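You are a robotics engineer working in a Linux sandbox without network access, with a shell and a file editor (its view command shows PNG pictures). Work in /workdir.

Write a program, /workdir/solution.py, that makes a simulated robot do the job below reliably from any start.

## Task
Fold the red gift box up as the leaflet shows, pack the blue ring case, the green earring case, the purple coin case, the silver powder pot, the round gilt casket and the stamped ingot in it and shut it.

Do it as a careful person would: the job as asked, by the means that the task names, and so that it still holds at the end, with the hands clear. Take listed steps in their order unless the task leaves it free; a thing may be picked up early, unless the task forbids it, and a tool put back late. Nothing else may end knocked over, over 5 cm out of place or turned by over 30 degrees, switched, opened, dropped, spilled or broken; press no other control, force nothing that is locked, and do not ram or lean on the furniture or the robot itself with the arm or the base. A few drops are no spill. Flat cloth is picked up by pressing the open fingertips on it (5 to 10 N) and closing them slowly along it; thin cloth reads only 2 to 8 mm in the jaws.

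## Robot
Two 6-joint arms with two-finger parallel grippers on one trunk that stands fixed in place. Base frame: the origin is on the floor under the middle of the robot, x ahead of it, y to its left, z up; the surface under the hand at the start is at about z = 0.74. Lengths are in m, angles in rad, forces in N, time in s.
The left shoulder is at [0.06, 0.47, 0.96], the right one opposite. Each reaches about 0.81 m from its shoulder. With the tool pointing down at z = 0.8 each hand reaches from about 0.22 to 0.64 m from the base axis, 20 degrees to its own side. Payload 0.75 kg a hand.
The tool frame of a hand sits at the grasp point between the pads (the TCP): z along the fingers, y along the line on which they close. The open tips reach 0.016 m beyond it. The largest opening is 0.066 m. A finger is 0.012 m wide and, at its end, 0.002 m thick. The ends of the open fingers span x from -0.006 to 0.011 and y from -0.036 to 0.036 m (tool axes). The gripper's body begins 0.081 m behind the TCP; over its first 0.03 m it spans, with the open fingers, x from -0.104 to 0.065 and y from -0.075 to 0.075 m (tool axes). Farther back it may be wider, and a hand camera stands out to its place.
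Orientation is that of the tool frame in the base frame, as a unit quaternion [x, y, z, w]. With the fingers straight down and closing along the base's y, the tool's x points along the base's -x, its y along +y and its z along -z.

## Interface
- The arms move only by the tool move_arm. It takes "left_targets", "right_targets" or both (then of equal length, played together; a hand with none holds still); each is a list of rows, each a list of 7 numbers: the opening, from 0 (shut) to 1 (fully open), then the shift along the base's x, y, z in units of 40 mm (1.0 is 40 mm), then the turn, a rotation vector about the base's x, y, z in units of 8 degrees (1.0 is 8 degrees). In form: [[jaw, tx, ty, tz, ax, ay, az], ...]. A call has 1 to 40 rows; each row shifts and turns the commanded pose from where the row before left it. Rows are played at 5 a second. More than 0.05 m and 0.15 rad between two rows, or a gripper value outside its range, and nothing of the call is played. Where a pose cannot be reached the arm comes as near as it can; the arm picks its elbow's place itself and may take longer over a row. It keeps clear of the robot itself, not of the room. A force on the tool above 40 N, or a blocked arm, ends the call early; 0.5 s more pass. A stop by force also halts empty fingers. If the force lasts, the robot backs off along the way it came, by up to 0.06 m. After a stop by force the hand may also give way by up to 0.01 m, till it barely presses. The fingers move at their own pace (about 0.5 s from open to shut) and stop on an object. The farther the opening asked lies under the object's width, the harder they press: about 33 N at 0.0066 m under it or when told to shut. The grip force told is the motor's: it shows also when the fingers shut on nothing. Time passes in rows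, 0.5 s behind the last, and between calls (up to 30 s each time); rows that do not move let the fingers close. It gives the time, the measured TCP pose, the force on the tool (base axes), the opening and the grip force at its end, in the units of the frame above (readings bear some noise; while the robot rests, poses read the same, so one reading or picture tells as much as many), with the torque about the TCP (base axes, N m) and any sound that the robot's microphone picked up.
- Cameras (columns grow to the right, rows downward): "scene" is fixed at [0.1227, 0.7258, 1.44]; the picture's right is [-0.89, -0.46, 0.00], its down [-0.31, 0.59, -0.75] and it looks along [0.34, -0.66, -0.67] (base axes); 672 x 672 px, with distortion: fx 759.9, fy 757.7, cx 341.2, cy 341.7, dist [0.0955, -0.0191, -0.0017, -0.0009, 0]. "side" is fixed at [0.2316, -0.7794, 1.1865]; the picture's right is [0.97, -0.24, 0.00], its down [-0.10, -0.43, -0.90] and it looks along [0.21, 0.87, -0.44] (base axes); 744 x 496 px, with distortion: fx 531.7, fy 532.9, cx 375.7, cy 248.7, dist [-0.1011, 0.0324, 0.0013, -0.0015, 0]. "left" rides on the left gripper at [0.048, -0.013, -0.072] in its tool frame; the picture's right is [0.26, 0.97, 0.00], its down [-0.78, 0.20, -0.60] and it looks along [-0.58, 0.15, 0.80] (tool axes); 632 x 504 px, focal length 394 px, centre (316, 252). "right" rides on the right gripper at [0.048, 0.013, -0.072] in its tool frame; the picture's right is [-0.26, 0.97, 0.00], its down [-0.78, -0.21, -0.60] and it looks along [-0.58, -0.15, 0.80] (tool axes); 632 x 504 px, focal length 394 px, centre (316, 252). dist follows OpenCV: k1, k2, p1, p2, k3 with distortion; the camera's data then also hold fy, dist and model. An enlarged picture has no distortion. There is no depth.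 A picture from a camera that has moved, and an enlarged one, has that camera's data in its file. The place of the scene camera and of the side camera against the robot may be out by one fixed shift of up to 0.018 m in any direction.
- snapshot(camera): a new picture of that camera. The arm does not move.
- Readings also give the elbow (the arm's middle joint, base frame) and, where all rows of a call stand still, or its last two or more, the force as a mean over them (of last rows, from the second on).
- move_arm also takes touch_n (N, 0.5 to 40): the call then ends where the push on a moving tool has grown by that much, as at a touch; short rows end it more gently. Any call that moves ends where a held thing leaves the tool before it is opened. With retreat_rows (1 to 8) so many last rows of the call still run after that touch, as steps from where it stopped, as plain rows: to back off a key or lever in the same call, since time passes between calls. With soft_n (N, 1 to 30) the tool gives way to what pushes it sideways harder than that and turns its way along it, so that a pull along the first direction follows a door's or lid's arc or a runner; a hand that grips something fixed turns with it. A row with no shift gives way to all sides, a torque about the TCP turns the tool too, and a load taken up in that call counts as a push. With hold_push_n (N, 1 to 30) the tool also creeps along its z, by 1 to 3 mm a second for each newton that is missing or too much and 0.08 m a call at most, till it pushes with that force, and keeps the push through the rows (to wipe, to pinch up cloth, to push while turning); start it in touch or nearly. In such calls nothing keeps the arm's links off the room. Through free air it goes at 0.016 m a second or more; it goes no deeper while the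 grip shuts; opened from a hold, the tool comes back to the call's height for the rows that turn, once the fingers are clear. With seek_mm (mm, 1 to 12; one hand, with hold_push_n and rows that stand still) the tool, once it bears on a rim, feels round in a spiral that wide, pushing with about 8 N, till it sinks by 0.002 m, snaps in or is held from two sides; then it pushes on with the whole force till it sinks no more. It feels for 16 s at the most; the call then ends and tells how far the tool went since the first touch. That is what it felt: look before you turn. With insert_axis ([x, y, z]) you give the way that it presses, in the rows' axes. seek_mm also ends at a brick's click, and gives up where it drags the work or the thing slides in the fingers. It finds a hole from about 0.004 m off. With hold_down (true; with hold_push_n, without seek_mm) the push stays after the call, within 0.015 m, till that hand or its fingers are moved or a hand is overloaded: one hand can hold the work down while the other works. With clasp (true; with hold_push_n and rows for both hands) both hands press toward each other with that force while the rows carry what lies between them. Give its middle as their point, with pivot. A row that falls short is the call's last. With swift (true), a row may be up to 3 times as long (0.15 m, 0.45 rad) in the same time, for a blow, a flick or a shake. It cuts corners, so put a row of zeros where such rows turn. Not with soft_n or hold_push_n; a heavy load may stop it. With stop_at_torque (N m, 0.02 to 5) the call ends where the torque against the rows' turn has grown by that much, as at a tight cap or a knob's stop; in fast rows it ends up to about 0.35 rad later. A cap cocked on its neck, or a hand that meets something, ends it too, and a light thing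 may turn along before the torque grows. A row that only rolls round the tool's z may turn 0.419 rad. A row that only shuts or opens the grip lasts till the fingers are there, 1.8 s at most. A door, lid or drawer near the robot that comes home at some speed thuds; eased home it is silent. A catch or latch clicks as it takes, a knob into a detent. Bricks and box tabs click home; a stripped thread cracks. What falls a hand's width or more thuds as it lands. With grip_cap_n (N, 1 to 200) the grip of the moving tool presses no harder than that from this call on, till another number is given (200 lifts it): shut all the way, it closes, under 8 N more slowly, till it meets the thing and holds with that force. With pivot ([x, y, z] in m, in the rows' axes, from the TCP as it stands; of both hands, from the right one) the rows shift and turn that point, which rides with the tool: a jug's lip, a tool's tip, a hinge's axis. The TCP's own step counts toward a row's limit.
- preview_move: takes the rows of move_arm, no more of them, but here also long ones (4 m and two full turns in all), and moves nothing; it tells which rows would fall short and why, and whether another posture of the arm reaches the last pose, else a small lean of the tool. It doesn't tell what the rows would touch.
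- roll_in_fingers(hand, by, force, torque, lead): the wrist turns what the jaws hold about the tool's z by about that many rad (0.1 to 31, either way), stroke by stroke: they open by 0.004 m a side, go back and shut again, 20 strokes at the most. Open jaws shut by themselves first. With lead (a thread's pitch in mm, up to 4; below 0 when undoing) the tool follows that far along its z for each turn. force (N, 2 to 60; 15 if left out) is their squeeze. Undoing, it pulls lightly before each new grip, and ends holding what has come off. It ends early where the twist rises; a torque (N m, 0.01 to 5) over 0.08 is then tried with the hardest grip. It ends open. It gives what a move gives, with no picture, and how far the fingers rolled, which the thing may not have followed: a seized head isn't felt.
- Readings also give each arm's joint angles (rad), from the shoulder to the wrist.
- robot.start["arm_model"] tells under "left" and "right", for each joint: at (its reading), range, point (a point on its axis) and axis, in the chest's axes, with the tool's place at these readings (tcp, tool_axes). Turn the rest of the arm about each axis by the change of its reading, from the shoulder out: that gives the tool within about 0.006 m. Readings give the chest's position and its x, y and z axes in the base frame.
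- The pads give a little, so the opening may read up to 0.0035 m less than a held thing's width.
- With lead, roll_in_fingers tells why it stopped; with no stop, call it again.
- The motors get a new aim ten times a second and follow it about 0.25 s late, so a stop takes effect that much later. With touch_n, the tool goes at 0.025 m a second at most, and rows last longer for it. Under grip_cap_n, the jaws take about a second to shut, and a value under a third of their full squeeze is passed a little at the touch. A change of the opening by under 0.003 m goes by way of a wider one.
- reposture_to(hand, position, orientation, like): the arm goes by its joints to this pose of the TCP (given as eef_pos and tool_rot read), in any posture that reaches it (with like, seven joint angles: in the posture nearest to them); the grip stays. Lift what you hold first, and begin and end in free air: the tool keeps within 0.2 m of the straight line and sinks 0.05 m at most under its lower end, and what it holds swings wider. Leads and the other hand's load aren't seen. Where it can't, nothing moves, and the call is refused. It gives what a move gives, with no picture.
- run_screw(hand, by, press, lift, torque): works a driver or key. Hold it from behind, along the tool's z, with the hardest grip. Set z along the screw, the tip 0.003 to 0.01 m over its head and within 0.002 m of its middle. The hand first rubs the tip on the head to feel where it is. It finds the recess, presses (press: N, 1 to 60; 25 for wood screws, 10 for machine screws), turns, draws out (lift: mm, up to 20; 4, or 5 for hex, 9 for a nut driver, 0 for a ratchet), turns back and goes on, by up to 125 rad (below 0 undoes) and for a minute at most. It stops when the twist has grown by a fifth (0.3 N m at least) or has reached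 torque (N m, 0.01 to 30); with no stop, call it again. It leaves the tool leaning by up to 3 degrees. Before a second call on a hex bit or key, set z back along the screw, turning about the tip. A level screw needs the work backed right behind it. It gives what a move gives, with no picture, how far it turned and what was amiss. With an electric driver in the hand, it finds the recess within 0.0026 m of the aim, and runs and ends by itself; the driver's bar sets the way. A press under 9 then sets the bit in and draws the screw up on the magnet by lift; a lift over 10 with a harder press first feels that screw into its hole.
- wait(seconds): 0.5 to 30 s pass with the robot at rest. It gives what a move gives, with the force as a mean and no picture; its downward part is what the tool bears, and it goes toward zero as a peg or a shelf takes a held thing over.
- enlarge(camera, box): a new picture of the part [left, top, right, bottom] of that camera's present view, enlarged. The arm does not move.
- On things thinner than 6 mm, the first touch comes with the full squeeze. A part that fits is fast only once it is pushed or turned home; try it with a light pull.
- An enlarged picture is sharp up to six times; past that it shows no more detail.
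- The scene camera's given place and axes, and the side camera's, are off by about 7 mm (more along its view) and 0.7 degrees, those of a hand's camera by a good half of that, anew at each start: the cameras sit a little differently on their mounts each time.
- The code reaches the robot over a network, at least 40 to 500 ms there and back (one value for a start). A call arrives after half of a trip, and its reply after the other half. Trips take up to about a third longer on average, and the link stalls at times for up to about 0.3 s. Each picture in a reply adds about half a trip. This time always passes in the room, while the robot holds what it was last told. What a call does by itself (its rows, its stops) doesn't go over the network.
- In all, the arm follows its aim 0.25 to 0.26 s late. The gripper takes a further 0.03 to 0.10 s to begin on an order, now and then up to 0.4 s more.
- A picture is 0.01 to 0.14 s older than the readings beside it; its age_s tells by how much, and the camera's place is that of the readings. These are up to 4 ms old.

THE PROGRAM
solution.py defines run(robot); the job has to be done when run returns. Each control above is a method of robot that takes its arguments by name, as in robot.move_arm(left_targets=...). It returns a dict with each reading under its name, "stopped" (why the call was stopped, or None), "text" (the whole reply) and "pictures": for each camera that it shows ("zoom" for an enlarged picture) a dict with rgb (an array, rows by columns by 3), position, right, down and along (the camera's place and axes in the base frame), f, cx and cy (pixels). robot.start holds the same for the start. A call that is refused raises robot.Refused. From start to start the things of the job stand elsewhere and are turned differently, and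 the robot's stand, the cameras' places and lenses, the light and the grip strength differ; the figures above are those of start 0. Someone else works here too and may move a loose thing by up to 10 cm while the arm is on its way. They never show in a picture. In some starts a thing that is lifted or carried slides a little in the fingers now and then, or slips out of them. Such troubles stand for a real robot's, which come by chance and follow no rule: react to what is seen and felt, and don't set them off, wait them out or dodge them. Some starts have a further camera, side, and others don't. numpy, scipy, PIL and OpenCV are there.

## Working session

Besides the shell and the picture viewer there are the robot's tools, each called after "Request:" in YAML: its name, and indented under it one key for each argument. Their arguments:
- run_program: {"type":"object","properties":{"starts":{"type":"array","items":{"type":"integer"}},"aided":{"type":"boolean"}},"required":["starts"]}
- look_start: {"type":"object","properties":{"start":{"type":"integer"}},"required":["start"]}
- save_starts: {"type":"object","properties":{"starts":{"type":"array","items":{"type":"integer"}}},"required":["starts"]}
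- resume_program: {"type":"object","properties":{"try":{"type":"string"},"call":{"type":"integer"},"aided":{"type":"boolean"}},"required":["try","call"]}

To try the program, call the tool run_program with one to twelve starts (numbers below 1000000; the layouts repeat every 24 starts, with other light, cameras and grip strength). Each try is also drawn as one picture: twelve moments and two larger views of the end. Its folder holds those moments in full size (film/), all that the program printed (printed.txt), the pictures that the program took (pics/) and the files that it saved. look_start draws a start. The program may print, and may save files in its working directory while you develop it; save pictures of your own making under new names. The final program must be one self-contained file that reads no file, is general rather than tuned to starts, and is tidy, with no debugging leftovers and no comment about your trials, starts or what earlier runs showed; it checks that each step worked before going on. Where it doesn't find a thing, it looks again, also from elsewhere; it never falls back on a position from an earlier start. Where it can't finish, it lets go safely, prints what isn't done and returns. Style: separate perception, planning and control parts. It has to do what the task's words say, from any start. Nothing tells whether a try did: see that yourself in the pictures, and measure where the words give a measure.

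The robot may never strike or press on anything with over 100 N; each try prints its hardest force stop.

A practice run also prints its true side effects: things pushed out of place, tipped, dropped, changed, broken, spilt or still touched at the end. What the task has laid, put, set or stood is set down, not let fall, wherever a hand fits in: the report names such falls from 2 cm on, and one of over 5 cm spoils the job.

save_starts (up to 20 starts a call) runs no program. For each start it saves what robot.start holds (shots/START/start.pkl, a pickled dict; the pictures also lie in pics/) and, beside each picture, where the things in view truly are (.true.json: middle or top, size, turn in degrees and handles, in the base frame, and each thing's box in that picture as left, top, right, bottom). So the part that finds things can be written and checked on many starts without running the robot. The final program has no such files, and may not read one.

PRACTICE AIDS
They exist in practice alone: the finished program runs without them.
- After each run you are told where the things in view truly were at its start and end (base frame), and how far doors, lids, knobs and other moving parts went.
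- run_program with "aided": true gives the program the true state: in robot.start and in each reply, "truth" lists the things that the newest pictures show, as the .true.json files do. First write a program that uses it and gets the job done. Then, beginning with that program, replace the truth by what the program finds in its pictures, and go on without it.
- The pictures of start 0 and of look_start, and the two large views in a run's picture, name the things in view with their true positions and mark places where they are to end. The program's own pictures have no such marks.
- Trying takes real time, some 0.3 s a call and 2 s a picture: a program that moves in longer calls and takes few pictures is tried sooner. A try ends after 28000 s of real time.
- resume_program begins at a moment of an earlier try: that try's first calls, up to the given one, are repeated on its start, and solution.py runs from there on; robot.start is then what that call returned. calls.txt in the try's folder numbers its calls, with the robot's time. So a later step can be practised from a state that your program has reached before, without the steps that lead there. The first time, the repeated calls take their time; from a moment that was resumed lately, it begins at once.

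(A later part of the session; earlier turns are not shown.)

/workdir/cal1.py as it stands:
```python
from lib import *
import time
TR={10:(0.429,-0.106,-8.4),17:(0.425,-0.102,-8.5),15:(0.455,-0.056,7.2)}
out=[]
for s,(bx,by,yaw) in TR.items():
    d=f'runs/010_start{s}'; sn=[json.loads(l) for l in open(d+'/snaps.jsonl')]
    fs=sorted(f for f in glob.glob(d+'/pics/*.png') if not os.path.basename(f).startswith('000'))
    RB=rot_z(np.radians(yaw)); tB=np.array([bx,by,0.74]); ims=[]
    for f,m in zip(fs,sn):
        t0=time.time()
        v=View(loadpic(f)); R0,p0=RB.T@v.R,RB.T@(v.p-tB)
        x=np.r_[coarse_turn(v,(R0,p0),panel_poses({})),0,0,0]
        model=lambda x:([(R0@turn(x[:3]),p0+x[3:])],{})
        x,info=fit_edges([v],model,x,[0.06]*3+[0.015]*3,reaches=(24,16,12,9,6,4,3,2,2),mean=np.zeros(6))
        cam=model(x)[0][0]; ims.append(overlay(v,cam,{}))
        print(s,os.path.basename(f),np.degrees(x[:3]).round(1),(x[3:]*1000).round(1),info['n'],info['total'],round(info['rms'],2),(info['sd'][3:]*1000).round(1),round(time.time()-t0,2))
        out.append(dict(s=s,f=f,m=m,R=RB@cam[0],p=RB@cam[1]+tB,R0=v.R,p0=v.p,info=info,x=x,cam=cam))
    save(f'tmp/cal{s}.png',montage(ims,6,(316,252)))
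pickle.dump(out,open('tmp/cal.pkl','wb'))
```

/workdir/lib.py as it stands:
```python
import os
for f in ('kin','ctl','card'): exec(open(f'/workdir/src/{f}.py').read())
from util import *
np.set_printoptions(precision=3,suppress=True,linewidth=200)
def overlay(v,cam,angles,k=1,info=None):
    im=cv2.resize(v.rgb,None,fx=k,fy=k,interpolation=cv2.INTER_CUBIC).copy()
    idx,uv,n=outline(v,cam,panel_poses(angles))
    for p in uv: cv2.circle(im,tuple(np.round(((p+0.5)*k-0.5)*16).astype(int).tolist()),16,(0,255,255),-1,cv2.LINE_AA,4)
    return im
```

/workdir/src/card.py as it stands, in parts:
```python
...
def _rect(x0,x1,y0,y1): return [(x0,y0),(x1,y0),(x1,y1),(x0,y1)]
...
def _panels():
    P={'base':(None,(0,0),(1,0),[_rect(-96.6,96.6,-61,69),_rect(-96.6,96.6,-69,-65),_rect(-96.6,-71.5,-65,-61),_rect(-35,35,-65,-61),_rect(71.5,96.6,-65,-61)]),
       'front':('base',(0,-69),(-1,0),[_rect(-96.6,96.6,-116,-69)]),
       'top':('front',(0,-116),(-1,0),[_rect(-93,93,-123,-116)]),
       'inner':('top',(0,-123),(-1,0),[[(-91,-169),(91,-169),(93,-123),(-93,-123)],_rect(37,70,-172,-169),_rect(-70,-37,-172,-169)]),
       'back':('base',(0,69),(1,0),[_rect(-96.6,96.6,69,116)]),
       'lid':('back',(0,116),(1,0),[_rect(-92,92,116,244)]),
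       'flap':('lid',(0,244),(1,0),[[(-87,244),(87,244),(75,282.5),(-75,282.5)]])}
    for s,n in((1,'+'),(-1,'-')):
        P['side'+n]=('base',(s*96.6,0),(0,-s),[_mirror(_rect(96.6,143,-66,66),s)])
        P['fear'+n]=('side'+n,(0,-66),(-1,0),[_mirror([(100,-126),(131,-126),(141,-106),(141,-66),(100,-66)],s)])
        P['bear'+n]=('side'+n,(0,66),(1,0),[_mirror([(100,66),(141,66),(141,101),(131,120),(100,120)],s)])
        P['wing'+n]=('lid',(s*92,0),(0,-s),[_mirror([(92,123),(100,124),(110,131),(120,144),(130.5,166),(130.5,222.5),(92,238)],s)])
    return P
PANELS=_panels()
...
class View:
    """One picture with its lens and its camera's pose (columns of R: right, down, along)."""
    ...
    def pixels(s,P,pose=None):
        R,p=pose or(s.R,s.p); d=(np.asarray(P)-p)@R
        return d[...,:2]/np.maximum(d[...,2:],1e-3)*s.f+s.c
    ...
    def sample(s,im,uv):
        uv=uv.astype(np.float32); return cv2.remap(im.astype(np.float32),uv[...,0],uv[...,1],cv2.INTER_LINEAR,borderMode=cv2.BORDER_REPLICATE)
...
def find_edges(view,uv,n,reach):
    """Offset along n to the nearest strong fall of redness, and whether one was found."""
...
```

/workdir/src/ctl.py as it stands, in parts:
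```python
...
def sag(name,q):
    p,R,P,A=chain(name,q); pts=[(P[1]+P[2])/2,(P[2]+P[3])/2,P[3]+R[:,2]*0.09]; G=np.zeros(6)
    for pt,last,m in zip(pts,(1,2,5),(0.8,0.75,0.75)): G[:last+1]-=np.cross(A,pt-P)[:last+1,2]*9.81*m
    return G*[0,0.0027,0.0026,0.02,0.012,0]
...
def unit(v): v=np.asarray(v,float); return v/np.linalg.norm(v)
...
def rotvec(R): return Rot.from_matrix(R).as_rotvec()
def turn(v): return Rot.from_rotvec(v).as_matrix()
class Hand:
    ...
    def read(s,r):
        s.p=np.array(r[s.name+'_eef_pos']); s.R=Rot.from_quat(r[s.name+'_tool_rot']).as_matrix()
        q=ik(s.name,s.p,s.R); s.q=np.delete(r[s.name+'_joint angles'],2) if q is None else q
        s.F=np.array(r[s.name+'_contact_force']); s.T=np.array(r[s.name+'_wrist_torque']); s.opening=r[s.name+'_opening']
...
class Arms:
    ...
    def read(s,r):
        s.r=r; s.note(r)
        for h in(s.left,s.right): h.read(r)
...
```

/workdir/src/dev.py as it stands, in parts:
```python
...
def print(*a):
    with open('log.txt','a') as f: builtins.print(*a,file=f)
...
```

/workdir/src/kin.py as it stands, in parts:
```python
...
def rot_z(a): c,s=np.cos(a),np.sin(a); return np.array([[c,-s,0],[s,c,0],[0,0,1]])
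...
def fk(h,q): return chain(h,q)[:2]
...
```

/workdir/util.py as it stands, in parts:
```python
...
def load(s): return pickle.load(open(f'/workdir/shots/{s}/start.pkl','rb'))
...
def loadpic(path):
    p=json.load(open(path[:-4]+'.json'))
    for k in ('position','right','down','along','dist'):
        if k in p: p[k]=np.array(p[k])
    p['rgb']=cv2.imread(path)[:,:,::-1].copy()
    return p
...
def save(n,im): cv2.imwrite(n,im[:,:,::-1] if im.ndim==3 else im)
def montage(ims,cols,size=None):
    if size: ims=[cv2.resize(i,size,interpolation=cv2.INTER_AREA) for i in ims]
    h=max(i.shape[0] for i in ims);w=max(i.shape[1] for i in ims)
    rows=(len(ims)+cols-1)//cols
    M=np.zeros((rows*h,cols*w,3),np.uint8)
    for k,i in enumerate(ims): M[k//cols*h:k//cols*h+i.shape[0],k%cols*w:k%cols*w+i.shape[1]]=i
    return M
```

```bash
cd /workdir; python3 - <<'EOF'
s=open('src/card.py').read()
s=s.replace("_rect(-96.6,96.6,-116,-69)","_rect(-98.1,98.1,-117.5,-69)").replace("_rect(-96.6,96.6,69,116)","_rect(-96.5,96.5,69,117.1)").replace("_rect(-92,92,116,244)","_rect(-92.8,92.8,116,245)")
s=s.replace("_rect(96.6,143,-66,66)","_rect(96.6,143,-67.2,67.2)").replace("[(100,-126),(131,-126),(141,-106),(141,-66),(100,-66)]","[(99.6,-126),(131,-126),(141,-106),(141,-66),(99.6,-66)]").replace("[(100,66),(141,66),(141,101),(131,120),(100,120)]","[(99.6,66),(141,66),(141,101),(131,120),(99.6,120)]")
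s=s.replace("[(92,123),(100,124),(110,131),(120,144),(130.5,166),(130.5,222.5),(92,238)]","[(92,122.6),(100,124),(110,131.3),(119.6,144.3),(130.5,165.3),(130.5,222.3),(92,237.6)]")
open('src/card.py','w').write(s)
EOF
python3 cal1.py > tmp/cal1.txt
cat > cal3.py <<'EOF'
from lib import *
from scipy.optimize import least_squares
out=pickle.load(open('tmp/cal.pkl','rb'))
TR={10:(0.429,-0.106,-8.4),17:(0.425,-0.102,-8.5),15:(0.455,-0.056,7.2)}
for s in TR:
  RB=rot_z(np.radians(TR[s][2]))
  for h in('left','right'):
    D=[o for o in out if o['s']==s and o['m']['h']==h and o['info']['n']>100 and o['info']['n']>0.6*o['info']['total']]
    # nominal mount
    p,R=fk(h,np.array(D[0]['m']['q'])); Rm=R.T@D[0]['R0']; pm=R.T@(D[0]['p0']-p)
    def pred(o,x,mode):
        q=np.array(o['m']['q']); dq=np.zeros(6)
        if 'j' in mode: dq=dq+x[:6]
        if 'g' in mode: dq=dq+x[18:24]*sag(h,q)*30
        if 'b' in mode: dq=dq+x[24:30]*np.array(o['m']['sense'])
        p,R=fk(h,q+dq); Rc=R@Rm; pc=p+R@pm
        if 'c' in mode: Rc=Rc@turn(x[6:9]); pc=pc+R@x[9:12]*0.3
        if 'w' in mode: W=turn(x[12:15]); Rc=W@Rc; pc=p+W@(pc-p)+x[15:18]*0.3
        if 't' in mode: pc=pc+x[15:18]*0.3
        return Rc,pc
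    def res(x,mode,raw=False):
        r=[]
        for o in D:
            Rc,pc=pred(o,x,mode); e=np.r_[rotvec(o['R'].T@Rc),RB.T@(pc-o['p'])]
            r.append(e if raw else np.linalg.cholesky(np.linalg.inv(np.linalg.inv(o['info']['H'])+np.diag([0.001]*3+[0.0003]*3)**2)).T@e)
        return np.array(r) if raw else np.r_[np.concatenate(r),x/0.1]
    print(s,h,len(D),'mount',pm.round(4))
    for mode in('j','jc','jct','wc','jcw','jctg','jctb','jctgb'):
        f=least_squares(res,np.zeros(30),args=(mode,),loss='soft_l1',f_scale=2); e=res(f.x,mode,True)
        print('  ',mode,'cost',round(f.cost/len(D),1),'rot',np.degrees(np.sqrt((e[:,:3]**2).sum(1).mean())).round(2),'pos',(np.sqrt((e[:,3:]**2).sum(1).mean())*1000).round(1),'dq',np.degrees(f.x[:6]).round(1),'cam',np.degrees(f.x[6:9]).round(1),(f.x[9:12]*300).round(1),'w',np.degrees(f.x[12:15]).round(1),(f.x[15:18]*300).round(1), (f.x[18:24]*30).round(2) if 'g' in mode else '', (f.x[24:]*1000).round(1) if 'b' in mode else '')
EOF
python3 cal3.py
```

```text
10 left 15 mount [ 0.048 -0.013 -0.072]
   j cost 13.5 rot 0.43 pos 3.5 dq [ 0.4 -0.2 -0.  -1.4  0.2  0.4] cam [0. 0. 0.] [0. 0. 0.] w [0. 0. 0.] [0. 0. 0.]  
   jc cost 2.9 rot 0.3 pos 1.5 dq [ 0.5  0.1 -0.1 -1.3  0.1  0.2] cam [ 0.2  0.1 -0.3] [-0.4  2.8 -3.1] w [0. 0. 0.] [0. 0. 0.]  
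   jct cost 2.8 rot 0.3 pos 1.5 dq [ 0.4  0.1  0.  -1.3 -0.1  0.2] cam [ 0.2  0.  -0.3] [-0.2  2.9 -2.4] w [-0.  0.  0.] [-0.4 -1.1  1.5]  
   wc cost 5.7 rot 0.43 pos 1.9 dq [0. 0. 0. 0. 0. 0.] cam [ 0.1  0.7 -1.7] [ 0.   2.  -1.8] w [ 1.1 -1.2 -2.3] [-0.7 -1.   0.9]  
   jcw cost 2.7 rot 0.3 pos 1.5 dq [ 0.4  0.1  0.  -1.3 -0.   0.2] cam [ 0.2  0.  -0.3] [-0.1  3.  -2.6] w [-0.  -0.1 -0.2] [-0.6 -1.4  1.7]  
   jctg cost 2.6 rot 0.28 pos 1.5 dq [ 0.5  0.   0.1 -1.3  0.1  0.2] cam [ 0.2  0.  -0.3] [-0.2  2.9 -3.9] w [ 0. -0. -0.] [-0.  -1.1 -0.4] [ 0.    0.02 -0.24 -0.35 -1.14  0.  ] 
   jctb cost 2.5 rot 0.3 pos 1.5 dq [ 0.4  0.3 -0.2 -1.4 -0.1  0.2] cam [ 0.2  0.  -0.3] [-0.2  3.  -2.3] w [-0.  0. -0.] [-1.  -0.5  2.1]  [-0.2 -0.2  0.6  0.8  0.4  0.1]
   jctgb cost 2.3 rot 0.29 pos 1.4 dq [ 0.5  0.1 -0.1 -1.4  0.1  0.2] cam [ 0.2  0.  -0.3] [-0.2  3.  -3.6] w [-0. -0. -0.] [-0.3 -0.6  0.1] [ 0.    0.05 -0.15 -0.13 -1.53 -0.  ] [-0.1  0.1  1.   0.8  0.4 -0.1]
10 right 14 mount [ 0.048  0.013 -0.072]
   j cost 31.5 rot 0.74 pos 6.6 dq [ 0.4  1.3 -1.2 -1.  -0.1 -0.3] cam [0. 0. 0.] [0. 0. 0.] w [0. 0. 0.] [0. 0. 0.]  
   jc cost 2.8 rot 0.25 pos 1.3 dq [ 0.7 -0.4  0.4 -1.  -0.7  0.1] cam [ 0.4 -0.3 -0.2] [-6.7 -0.6  7.1] w [0. 0. 0.] [0. 0. 0.]  
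   jct cost 2.5 rot 0.25 pos 1.4 dq [ 0.5 -0.3 -0.  -1.  -0.5 -0. ] cam [ 0.4 -0.3 -0.3] [-6.9 -0.9  6.2] w [-0.  0.  0.] [-2.3  0.1 -1.5]  
   wc cost 4.8 rot 0.33 pos 1.7 dq [0. 0. 0. 0. 0. 0.] cam [ 0.5 -0.6  0.4] [-7.  -0.9  4.3] w [-0.2 -1.4  1.8] [-1.6  2.7 -1. ]  
   jcw cost 2.4 rot 0.25 pos 1.3 dq [ 0.5 -0.3  0.  -1.2 -0.5 -0.1] cam [ 0.4 -0.3 -0.3] [-6.8 -0.9  6.3] w [ 0.1  0.2 -0.2] [-2.6  0.4 -1.6]  
   jctg cost 2.4 rot 0.25 pos 1.3 dq [ 0.5 -0.7  0.2 -1.  -0.4 -0. ] cam [ 0.4 -0.3 -0.3] [-6.8 -0.9  5.8] w [0. 0. 0.] [-1.5  0.8 -2.8] [ 0.    0.23 -0.2   0.36 -0.04  0.  ] 
   jctb cost 2.0 rot 0.25 pos 1.2 dq [ 0.5 -0.1 -0.2 -1.  -0.4 -0. ] cam [ 0.4 -0.3 -0.3] [-7.  -1.   5.9] w [-0.  0. -0.] [-2.9 -0.2 -1.8]  [0.  1.  1.1 0.9 0.5 0.5]
   jctgb cost 1.8 rot 0.24 pos 1.2 dq [ 0.5 -0.7 -0.2 -1.  -0.3 -0. ] cam [ 0.4 -0.3 -0.3] [-6.8 -0.9  4.9] w [-0. -0.  0.] [-1.6  0.8 -4.1] [-0.    0.21  0.64  0.72 -0.08  0.  ] [0.1 1.  1.2 1.5 0.5 0.4]
17 left 14 mount [ 0.048 -0.012 -0.071]
   j cost 34.0 rot 0.68 pos 5.6 dq [-1.6 -1.4  1.2  5.4  0.5  2.6] cam [0. 0. 0.] [0. 0. 0.] w [0. 0. 0.] [0. 0. 0.]  
   jc cost 5.1 rot 0.35 pos 1.9 dq [-1.9 -0.4  0.   5.2  0.8  1.1] cam [-0.   0.1 -1.3] [ 5.6 -2.4 -4. ] w [0. 0. 0.] [0. 0. 0.]  
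   jct cost 2.5 rot 0.23 pos 1.4 dq [-1.3 -0.4 -0.3  5.1  0.9  1.5] cam [ 0.1  0.3 -1.5] [ 4.7 -3.9 -5. ] w [0. 0. 0.] [ 3.2  5.1 -3.4]  
   wc cost 30.2 rot 1.09 pos 5.7 dq [0. 0. 0. 0. 0. 0.] cam [ 0.1 -1.4  2.4] [ 5.6 -1.9 -1.7] w [-3.8  5.4  9. ] [2.4 4.7 6.9]  
   jcw cost 1.5 rot 0.18 pos 1.1 dq [-1.1 -0.3 -0.2  4.6  0.8  1.2] cam [ 0.1  0.3 -1.2] [ 4.8 -4.1 -4.8] w [-0.5  0.5  0.9] [ 4.1  5.2 -1.4]  
   jctg cost 2.4 rot 0.23 pos 1.3 dq [-1.4 -0.5 -0.1  5.1  0.9  1.5] cam [ 0.1  0.3 -1.5] [ 4.7 -3.9 -5.2] w [-0. -0.  0.] [ 3.1  5.1 -3.5] [ 0.    0.1  -0.46 -0.24 -0.38  0.  ] 
   jctb cost 2.2 rot 0.24 pos 1.3 dq [-1.4 -0.3 -0.3  5.1  0.8  1.5] cam [ 0.1  0.3 -1.5] [ 4.8 -4.  -5.2] w [-0.  0. -0.] [ 3.   5.3 -3.2]  [-0.5 -0.7 -0.9  0.6 -0.6  0.1]
   jctgb cost 2.1 rot 0.24 pos 1.3 dq [-1.4 -0.3 -0.2  5.1  0.8  1.5] cam [ 0.1  0.3 -1.5] [ 4.8 -4.  -5.2] w [ 0. -0. -0.] [ 2.9  5.4 -2.9] [-0.    0.04 -0.36 -0.13 -0.43  0.  ] [-0.5 -0.7 -1.   0.5 -0.4  0.1]
17 right 16 mount [ 0.048  0.013 -0.072]
   j cost 9.1 rot 0.5 pos 3.0 dq [-0.5  0.6 -0.8 -0.2  1.7 -3.5] cam [0. 0. 0.] [0. 0. 0.] w [0. 0. 0.] [0. 0. 0.]  
   jc cost 3.2 rot 0.3 pos 1.9 dq [-0.5  0.5 -0.4 -0.2  1.3 -1.8] cam [ 0.5  0.9 -1.5] [-2.  -1.5 -1.9] w [0. 0. 0.] [0. 0. 0.]  
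   jct cost 1.8 rot 0.27 pos 1.6 dq [-0.2  0.   0.3 -0.1  1.1 -1.6] cam [ 0.4  0.8 -1.4] [-1.6 -0.9 -1. ] w [-0.  0. -0.] [4.4 0.5 1. ]  
   wc cost 11.0 rot 0.58 pos 2.2 dq [0. 0. 0. 0. 0. 0.] cam [ 0.2  1.2 -1.6] [-1.8 -1.3  5. ] w [-1.1  0.9  1.2] [ 0.5 -5.5  4.9]  
   jcw cost 1.7 rot 0.28 pos 1.5 dq [-0.1 -0.   0.4 -0.   1.2 -1.6] cam [ 0.4  0.9 -1.4] [-1.5 -0.8 -1.2] w [-0.  -0.2  0. ] [5.3 0.4 0.8]  
   jctg cost 1.7 rot 0.27 pos 1.6 dq [-0.1 -0.3  0.5 -0.1  1.1 -1.6] cam [ 0.4  0.8 -1.4] [-1.5 -0.7 -0.9] w [-0. -0.  0.] [5.1 0.8 0.6] [ 0.    0.18 -0.12  0.34  0.04  0.  ] 
   jctb cost 1.7 rot 0.27 pos 1.6 dq [-0.1 -0.1  0.4 -0.1  1.1 -1.6] cam [ 0.4  0.8 -1.3] [-1.5 -0.9 -0.9] w [0. 0. 0.] [4.8 0.6 0.9]  [ 0.2 -0.1 -0.3 -0.1 -0.   0.1]
   jctgb cost 1.7 rot 0.27 pos 1.6 dq [-0.1 -0.3  0.7 -0.1  1.1 -1.6] cam [ 0.4  0.8 -1.3] [-1.5 -0.8 -0.7] w [ 0. -0. -0.] [5.2 0.8 0.7] [-0.    0.18 -0.47  0.38  0.1  -0.  ] [ 0.3 -0.1 -0.3  0.2 -0.   0. ]
15 left 15 mount [ 0.049 -0.013 -0.072]
   j cost 28.4 rot 0.66 pos 5.9 dq [ 0.2  1.5 -2.5 -0.6  2.9 -1.5] cam [0. 0. 0.] [0. 0. 0.] w [0. 0. 0.] [0. 0. 0.]  
   jc cost 6.3 rot 0.37 pos 1.9 dq [-0.1  0.4 -1.3 -0.5  2.4 -0.9] cam [ 0.6 -0.5  0.9] [-5.  -2.9  2.7] w [0. 0. 0.] [0. 0. 0.]  
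   jct cost 4.2 rot 0.32 pos 1.5 dq [ 0.4 -0.2 -0.4 -0.5  2.1 -0.6] cam [ 0.6 -0.3  0.7] [-4.8 -4.1  1.8] w [-0. -0. -0.] [ 6.3  0.7 -1. ]  
   wc cost 14.2 rot 0.67 pos 2.8 dq [0. 0. 0. 0. 0. 0.] cam [0.3 0.  0.1] [-5.9 -4.1 10.3] w [ 1.6  0.6 -2.1] [-0.6  3.9  8.8]  
   jcw cost 3.7 rot 0.29 pos 1.3 dq [ 0.4 -0.2 -0.3 -1.   2.  -0.8] cam [ 0.5 -0.3  0.9] [-4.6 -3.9  1.9] w [-0.4  0.6  0.6] [ 5.2 -0.4 -0.7]  
   jctg cost 3.9 rot 0.3 pos 1.5 dq [ 0.4 -0.   0.3 -0.5  2.3 -0.6] cam [ 0.5 -0.3  0.7] [-5.1 -4.1  1.3] w [-0. -0. -0.] [ 5.8  1.6 -1.2] [-0.    0.1  -2.1  -0.11 -1.1   0.  ] 
   jctb cost 3.7 rot 0.29 pos 1.5 dq [ 0.6  0.1 -0.6 -0.5  2.  -0.5] cam [ 0.6 -0.3  0.6] [-4.8 -4.3  1.1] w [0. 0. 0.] [ 6.6  2.1 -0.4]  [-0.2 -0.2  0.6  1.5  1.2  0.9]
   jctgb cost 3.3 rot 0.28 pos 1.4 dq [ 0.5 -0.2  0.4 -0.5  2.2 -0.6] cam [ 0.6 -0.3  0.7] [-5.1 -4.3  0.7] w [-0.  0.  0.] [ 6.2  2.2 -1.6] [ 0.    0.32 -2.51  0.14 -0.61  0.  ] [ 0.1 -0.3  0.6  1.3  1.4  0.9]
15 right 15 mount [ 0.049  0.012 -0.072]
   j cost 18.9 rot 0.5 pos 3.5 dq [ 0.3  0.1  0.3 -1.6 -0.4  1.8] cam [0. 0. 0.] [0. 0. 0.] w [0. 0. 0.] [0. 0. 0.]  
   jc cost 2.2 rot 0.3 pos 1.5 dq [ 0.5  0.2 -0.3 -1.5  0.1  1. ] cam [ 0.3 -0.3  0.9] [3.2 1.1 0.9] w [0. 0. 0.] [0. 0. 0.]  
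   jct cost 2.0 rot 0.29 pos 1.5 dq [ 0.5  0.2 -0.1 -1.5 -0.   1. ] cam [ 0.3 -0.4  0.9] [3.3 1.3 1.4] w [ 0. -0.  0.] [0.9 0.3 1.4]  
   wc cost 6.5 rot 0.33 pos 2.1 dq [0. 0. 0. 0. 0. 0.] cam [ 0.3 -1.7  3. ] [2.4 3.5 2.8] w [-1.2 -1.1  2.7] [0.1 0.4 1.6]  
   jcw cost 1.9 rot 0.29 pos 1.5 dq [ 0.5  0.1 -0.1 -1.6 -0.   0.9] cam [ 0.3 -0.4  0.9] [3.3 1.3 1.3] w [ 0.1  0.2 -0.1] [0.7 0.4 0.6]  
   jctg cost 1.8 rot 0.28 pos 1.4 dq [ 0.6  0.7 -0.2 -1.5 -0.1  1. ] cam [ 0.3 -0.4  0.9] [3.2 1.3 1.8] w [-0. -0. -0.] [ 0.2 -0.8  2.9] [ 0.   -0.27 -0.14 -0.33  0.21  0.  ] 
   jctb cost 1.8 rot 0.29 pos 1.5 dq [ 0.6  0.2 -0.2 -1.5 -0.   1. ] cam [ 0.3 -0.4  1. ] [3.2 1.3 1.6] w [-0.  0. -0.] [ 0.8 -0.5  1.6]  [ 0.2 -0.4  0.   0.6 -0.  -0.2]
   jctgb cost 1.7 rot 0.29 pos 1.5 dq [ 0.6  0.6 -0.2 -1.5 -0.1  1. ] cam [ 0.3 -0.4  1. ] [3.1 1.3 1.7] w [ 0. -0.  0.] [ 0.5 -1.   2.6] [ 0.   -0.19 -0.08 -0.21  0.05  0.  ] [ 0.1 -0.3 -0.   0.4  0.  -0. ]
```

```bash
cd /workdir
python3 - <<'EOF'
from util import *
ims=[]
for f in ['005_left','012_left','056_right','059_right']:
    im=cv2.imread(f'runs/010_start10/pics/{f}.png')[:,:,::-1]
    c=im[90:290,60:570]; ims.append((255*(cv2.resize(c,None,fx=1.9,fy=1.9,interpolation=cv2.INTER_CUBIC)/255.)**0.6).astype(np.uint8))
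save('tmp/m.png',montage(ims,2))
EOF
head -c 600 runs/010_start10/snaps.jsonl
```

```text
{"h": "left", "q": [0.5539383005833416, 0.505458987787528, 1.359086441320964, 0.02039079044163391, 1.25709995735301, -1.3655811032809326], "sense": [1.0, 1.0, -1.0, 1.0, 1.0, -1.0], "o": 0.0201, "pos": [0.4769, 0.2608, 0.9775]}
{"h": "left", "q": [0.9296180624696687, 0.2174865134489908, 2.018723333995782, 0.41508489001218, 0.6513968799608262, 0.053105108102138476], "sense": [1.0, -1.0, 1.0, 1.0, -1.0, 1.0], "o": 0.0663, "pos": [0.2231, 0.1497, 0.9323]}
{"h": "left", "q": [1.0101423396178488, 0.6070024971087119, 1.435200974312766, 0.07210141690551843, 0.9067825806679368, 0.24375946960718226], "
```

View /workdir/tmp/m.png

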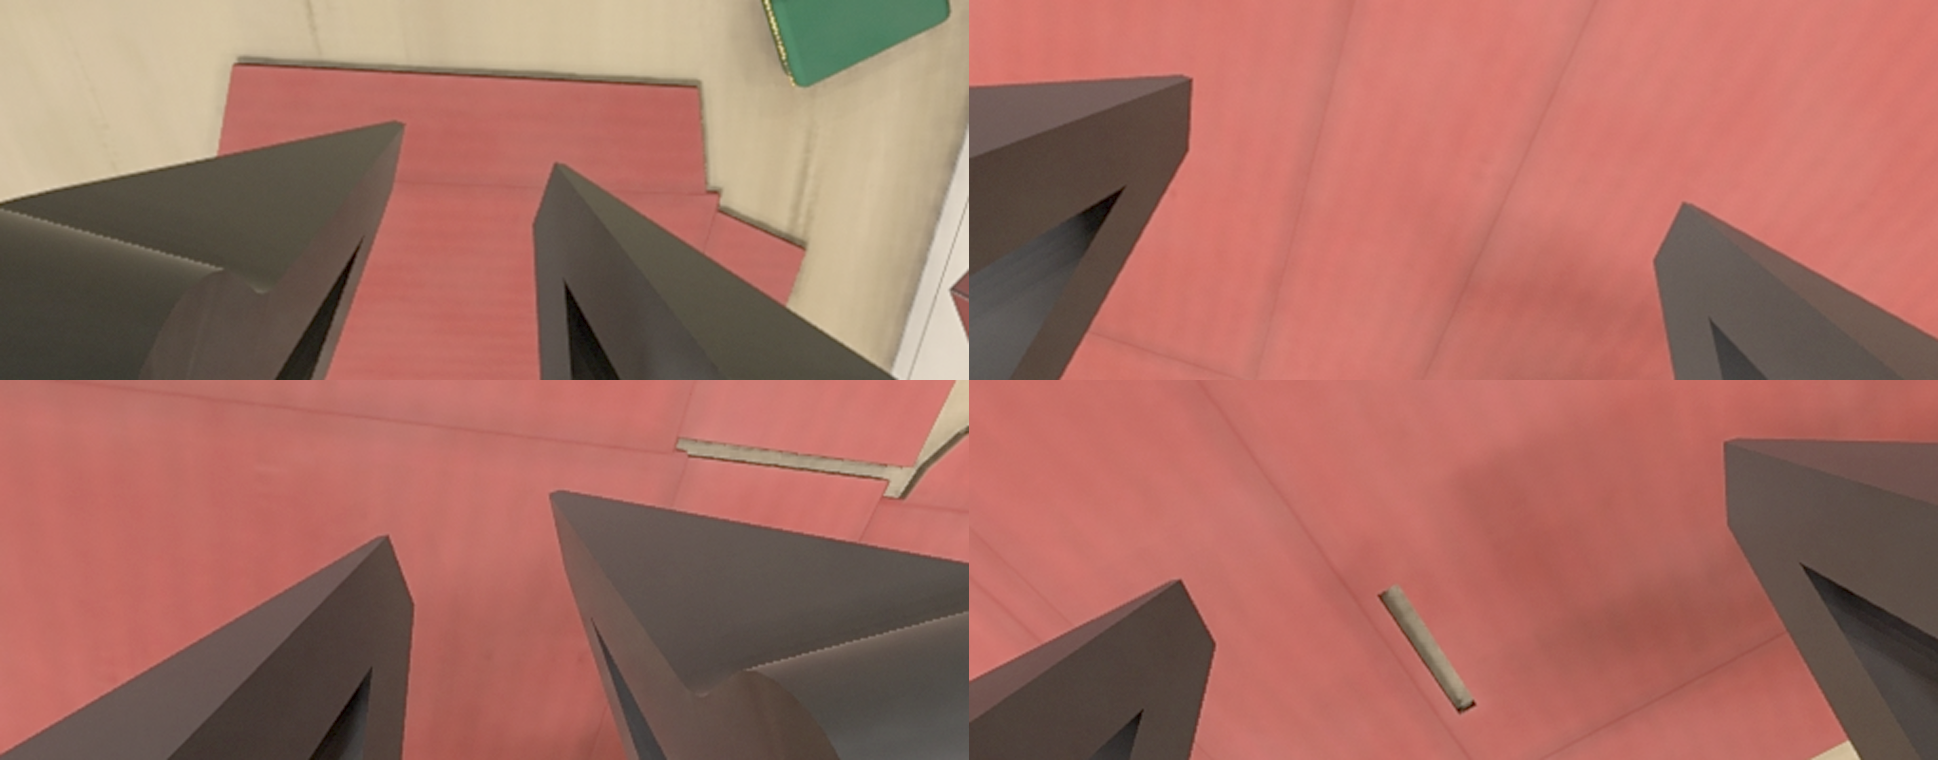

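```bash
cd /workdir; cat > cal4.py <<'EOF'
from lib import *
from scipy.optimize import least_squares
out=pickle.load(open('tmp/cal.pkl','rb'))
o=out[0]; p,R=fk('left',np.array(o['m']['q'])); Rm=R.T@o['R0']; pm=R.T@(o['p0']-p)
for h in('left','right'):
    M=[(lambda p,R:(R.T@o['R0'],R.T@(o['p0']-p)))(*fk(h,np.array(o['m']['q']))) for o in out if o['m']['h']==h]
    print(h,np.mean([m[0] for m in M],0).round(4).tolist(),np.mean([m[1] for m in M],0).round(5), np.std([m[1] for m in M],0).round(5))
Rc=Rm@turn(np.radians([0.2,0,-0.3])); pc=pm+np.array([-0.2,2.9,-2.8])/1000
px={(-1,.0201):[(396,122),(404,125),(394,180),(0,203),(322,380)],(1,.0201):[(563,165),(555,163),(533,226),(897,380),(540,380)],
(-1,.0663):[(215,75),(224,78),(220,151),(0,87),(89,380)],(1,.0663):[(723,205),(716,203),(685,262),(969,342),(705,380)]}
def pr(P): d=(P-pc)@Rc; return d[:2]/d[2]*393.8+[316,252]
def res(x):
    V=x.reshape(5,3); r=[]
    for (s,op),L in px.items():
        U=[pr(v*[1,s,1]+[0,s*op/2,0]) for v in V]; L=np.array(L)/1.9+[60,90]
        for i in range(3): r+=list(U[i]-L[i])
        for i,j in((0,3),(2,4)):
            t=unit(U[j]-U[i]); d=L[j]-U[i]; r.append(t[0]*d[1]-t[1]*d[0])
    return np.r_[r,(V[3,2]+0.01)*1e4,(V[4,2]+0.01)*1e4]
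f=least_squares(res,np.array([[6,2,16],[6,0,16],[-6,0,16],[15,10,-10],[-15,0,-10]]).ravel()/1000)
print(f.x.reshape(5,3)*1000,f.fun)
EOF
python3 cal4.py
```

```text
left [[0.2562, -0.7757, -0.5767], [0.9666, 0.2057, 0.1526], [0.0002, -0.5966, 0.8026]] [ 0.048 -0.013 -0.072] [0. 0. 0.]
right [[-0.2561, -0.7759, -0.5765], [0.9666, -0.2056, -0.1528], [0.0001, -0.5964, 0.8027]] [ 0.048  0.013 -0.072] [0. 0. 0.]
[[  7.758   1.156  16.745]
 [  7.768   0.056  16.665]
 [ -1.737  -0.073  16.695]
 [ 13.312  12.593 -10.   ]
 [-12.679   2.933 -10.   ]] [ 0.321  0.159  0.518 -0.206 -1.02   4.695 -0.161 -0.048 -0.277 -0.369 -0.175 -0.262 -0.262 -1.84  -0.717 -0.776 -1.163  0.401 -1.221  0.107 -0.754 -1.877 -0.379 -0.429 -0.593 -0.18  -0.681  0.009
  0.1   -1.571  0.545 -0.092 -0.    -0.   ]
```

```bash
cd /workdir; cat > cal5.py <<'EOF'
from lib import *
from scipy.optimize import least_squares
out=pickle.load(open('tmp/cal.pkl','rb'))
TR={10:(0.429,-0.106,-8.4),17:(0.425,-0.102,-8.5),15:(0.455,-0.056,7.2)}
def mount(h):
    s=1 if h=='left' else -1
    return Rot.from_matrix([[0.2562*s,-0.7758,-0.5766],[0.9666,0.2056*s,0.1527*s],[0,-0.5965,0.8026]]).as_matrix(),np.array([0.048,-0.013*s,-0.072])
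V0=np.array([[7.76,1.16,16],[7.76,0,16],[-1.74,0,16],[13.3,12.6,-10],[-12.7,2.9,-10]])/1000
EDGES=[(0,3),(1,2),(2,4)]
def fpts(V,op):
    P=[];T=[]
    for s in(-1,1):
        W=V*[1,s,1]+[0,s*op/2,0]
        for i,j in EDGES:
            for u in np.linspace(0.12,0.88,8): P.append(W[i]+(W[j]-W[i])*u); T.append(unit(W[j]-W[i]))
    return np.array(P),np.array(T)
keys=[(s,h) for s in TR for h in('left','right')]
D={k:[o for o in out if (o['s'],o['m']['h'])==k and o['info']['n']>100 and o['info']['n']>0.6*o['info']['total']] for k in keys}
ALL={k:[o for o in out if (o['s'],o['m']['h'])==k] for k in keys}
for o in out: o['v']=View(loadpic(o['f']))
def cam(h,x): R,p=mount(h); return R@turn(x[6:9]),p+x[9:12]
def rpose(k,x):
    RB=rot_z(np.radians(TR[k[0]][2])); r=[]; Rm,pm=cam(k[1],x)
    for o in D[k]:
        p,R=fk(k[1],np.array(o['m']['q'])+x[:6]); e=np.r_[rotvec(o['R'].T@R@Rm),RB.T@(p+R@pm+x[12:15]-o['p'])]
        if 'L' not in o: o['L']=np.linalg.cholesky(np.linalg.inv(np.linalg.inv(o['info']['H'])+np.diag([0.001]*3+[0.0003]*3)**2)).T
        r.append(o['L']@e)
    return np.r_[np.concatenate(r),x/np.array([.02,.02,.02,.06,.04,.04,.01,.01,.01,.004,.004,.004,.005,.005,.005])]
X={k:least_squares(lambda x:rpose(k,x),np.zeros(15),loss='soft_l1',f_scale=2).x for k in keys}
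V=V0.copy()
for reach in(14,6,3):
    F={}
    for k in keys:
        F[k]=[]
        for o in ALL[k]:
            v=o['v']; c=cam(k[1],X[k]); P,T=fpts(V,o['m']['o']); uv=v.pixels(P,c); t=v.pixels(P+1e-4*T,c)-uv; n=np.c_[t[:,1],-t[:,0]]/np.linalg.norm(t,axis=1)[:,None]
            ctr=np.repeat([v.pixels(np.array([0.003,s*(o['m']['o']/2+0.002),0.004]),c) for s in(-1,1)],24,0); n*=np.sign(np.sum((ctr-uv)*n,1))[:,None]
            b=v.blind; v.blind=np.zeros_like(b); off,ok=find_edges(v,uv,n,reach); v.blind=b
            e=uv+off[:,None]*n; ok&=v.sample(b,(e+5*n)[None])[0]>0
            F[k].append((o,ok,e,n))
    def rf(k,x,V):
        r=[]; c=cam(k[1],x); cache={}
        for o,ok,e,n in F[k]:
            op=o['m']['o']
            if op not in cache: cache[op]=fpts(V,op)
            P,T=cache[op]; uv=o['v'].pixels(P,c); t=o['v'].pixels(P+1e-4*T,c)-uv; t/=np.linalg.norm(t,axis=1)[:,None]; d=e-uv
            r.append((t[:,0]*d[:,1]-t[:,1]*d[:,0])[ok])
        return np.concatenate(r)
    def mkV(y): return np.array([[y[0],y[1],.016],[y[0],y[7],.016],[y[2],y[7],.016],[y[3],y[4],-.01],[y[5],y[6],-.01]])
    def res(z): return np.concatenate([np.r_[rpose(k,z[i*15:i*15+15]),rf(k,z[i*15:i*15+15],mkV(z[90:]))] for i,k in enumerate(keys)])
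    z=np.r_[np.concatenate([X[k] for k in keys]),V[0,0],V[0,1],V[2,0],V[3,0],V[3,1],V[4,0],V[4,1],V[1,1]]
    for it in range(3):
        r=res(z); cols=[]
        parts=[np.r_[rpose(k,z[i*15:i*15+15]),rf(k,z[i*15:i*15+15],mkV(z[90:]))] for i,k in enumerate(keys)]; offs=np.cumsum([0]+[len(p) for p in parts]); J=np.zeros((len(r),len(z)))
        for i,k in enumerate(keys):
            for j in range(15):
                x=z[i*15:i*15+15].copy(); x[j]+=1e-6; J[offs[i]:offs[i+1],i*15+j]=(np.r_[rpose(k,x),rf(k,x,mkV(z[90:]))]-parts[i])*1e6
        for j in range(90,98): y=z.copy(); y[j]+=1e-6; J[:,j]=(res(y)-r)*1e6
        dz=np.zeros(len(z))
        for _ in range(8): w=1/(1+((r+J@dz)/2)**2); dz=-np.linalg.solve(J.T@(J*w[:,None]),J.T@(w*r))
        z+=dz
    X={k:z[i*15:i*15+15] for i,k in enumerate(keys)}; V=mkV(z[90:]); print(reach,(V*1000).round(2).tolist())
for k in keys:
    x=X[k]; e=rf(k,x,V); print(k,np.degrees(x[:9]).round(1),(x[9:]*1000).round(1),len(e),np.median(np.abs(e)).round(2),np.median(np.abs(rpose(k,x))).round(2))
EOF
time python3 cal5.py
```

```text
14 [[8.09, 1.72, 16.0], [8.09, -0.03, 16.0], [-1.82, -0.03, 16.0], [13.3, 13.17, -10.0], [-11.01, 2.49, -10.0]]
6 [[8.07, 1.77, 16.0], [8.07, -0.03, 16.0], [-1.81, -0.03, 16.0], [13.32, 13.15, -10.0], [-10.97, 2.46, -10.0]]
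3 [[8.07, 1.78, 16.0], [8.07, -0.04, 16.0], [-1.79, -0.04, 16.0], [13.32, 13.15, -10.0], [-10.98, 2.46, -10.0]]
(10, 'left') [ 0.5  0.1  0.  -1.4  0.   0.3  0.2  0.  -0.2] [-0.2  3.2 -3.3  0.2 -1.3  0.3] 561 0.24 0.46
(10, 'right') [ 0.4 -0.4  0.1 -1.  -0.5 -0.5  0.4 -0.3 -0.1] [-6.5 -1.2  5.8 -2.3  1.5 -2.2] 603 0.18 0.45
(17, 'left') [-1.4 -0.4 -0.2  5.1  0.8  3.   0.  -0.6 -0. ] [ 5.5 -1.5 -3.6  2.9  4.9 -2.3] 483 0.21 0.66
(17, 'right') [-0.2  0.   0.3 -0.1  1.1 -3.1  0.4 -0.  -0.1] [-2.2  0.1 -1.6  4.3  0.5  0.6] 520 0.19 0.49
(15, 'left') [ 0.3 -0.2 -0.3 -0.5  2.1 -1.   0.5 -0.2  0.6] [-3.9 -3.5  0.3  5.6 -0.7 -2. ] 576 0.19 0.78
(15, 'right') [ 0.5  0.1 -0.1 -1.4 -0.   1.9  0.5  0.3  0.1] [ 3.7 -0.5  0.1  0.5  0.5  0.2] 595 0.2 0.48
real	0m25.866s
user	0m23.888s
sys	0m2.709s
```

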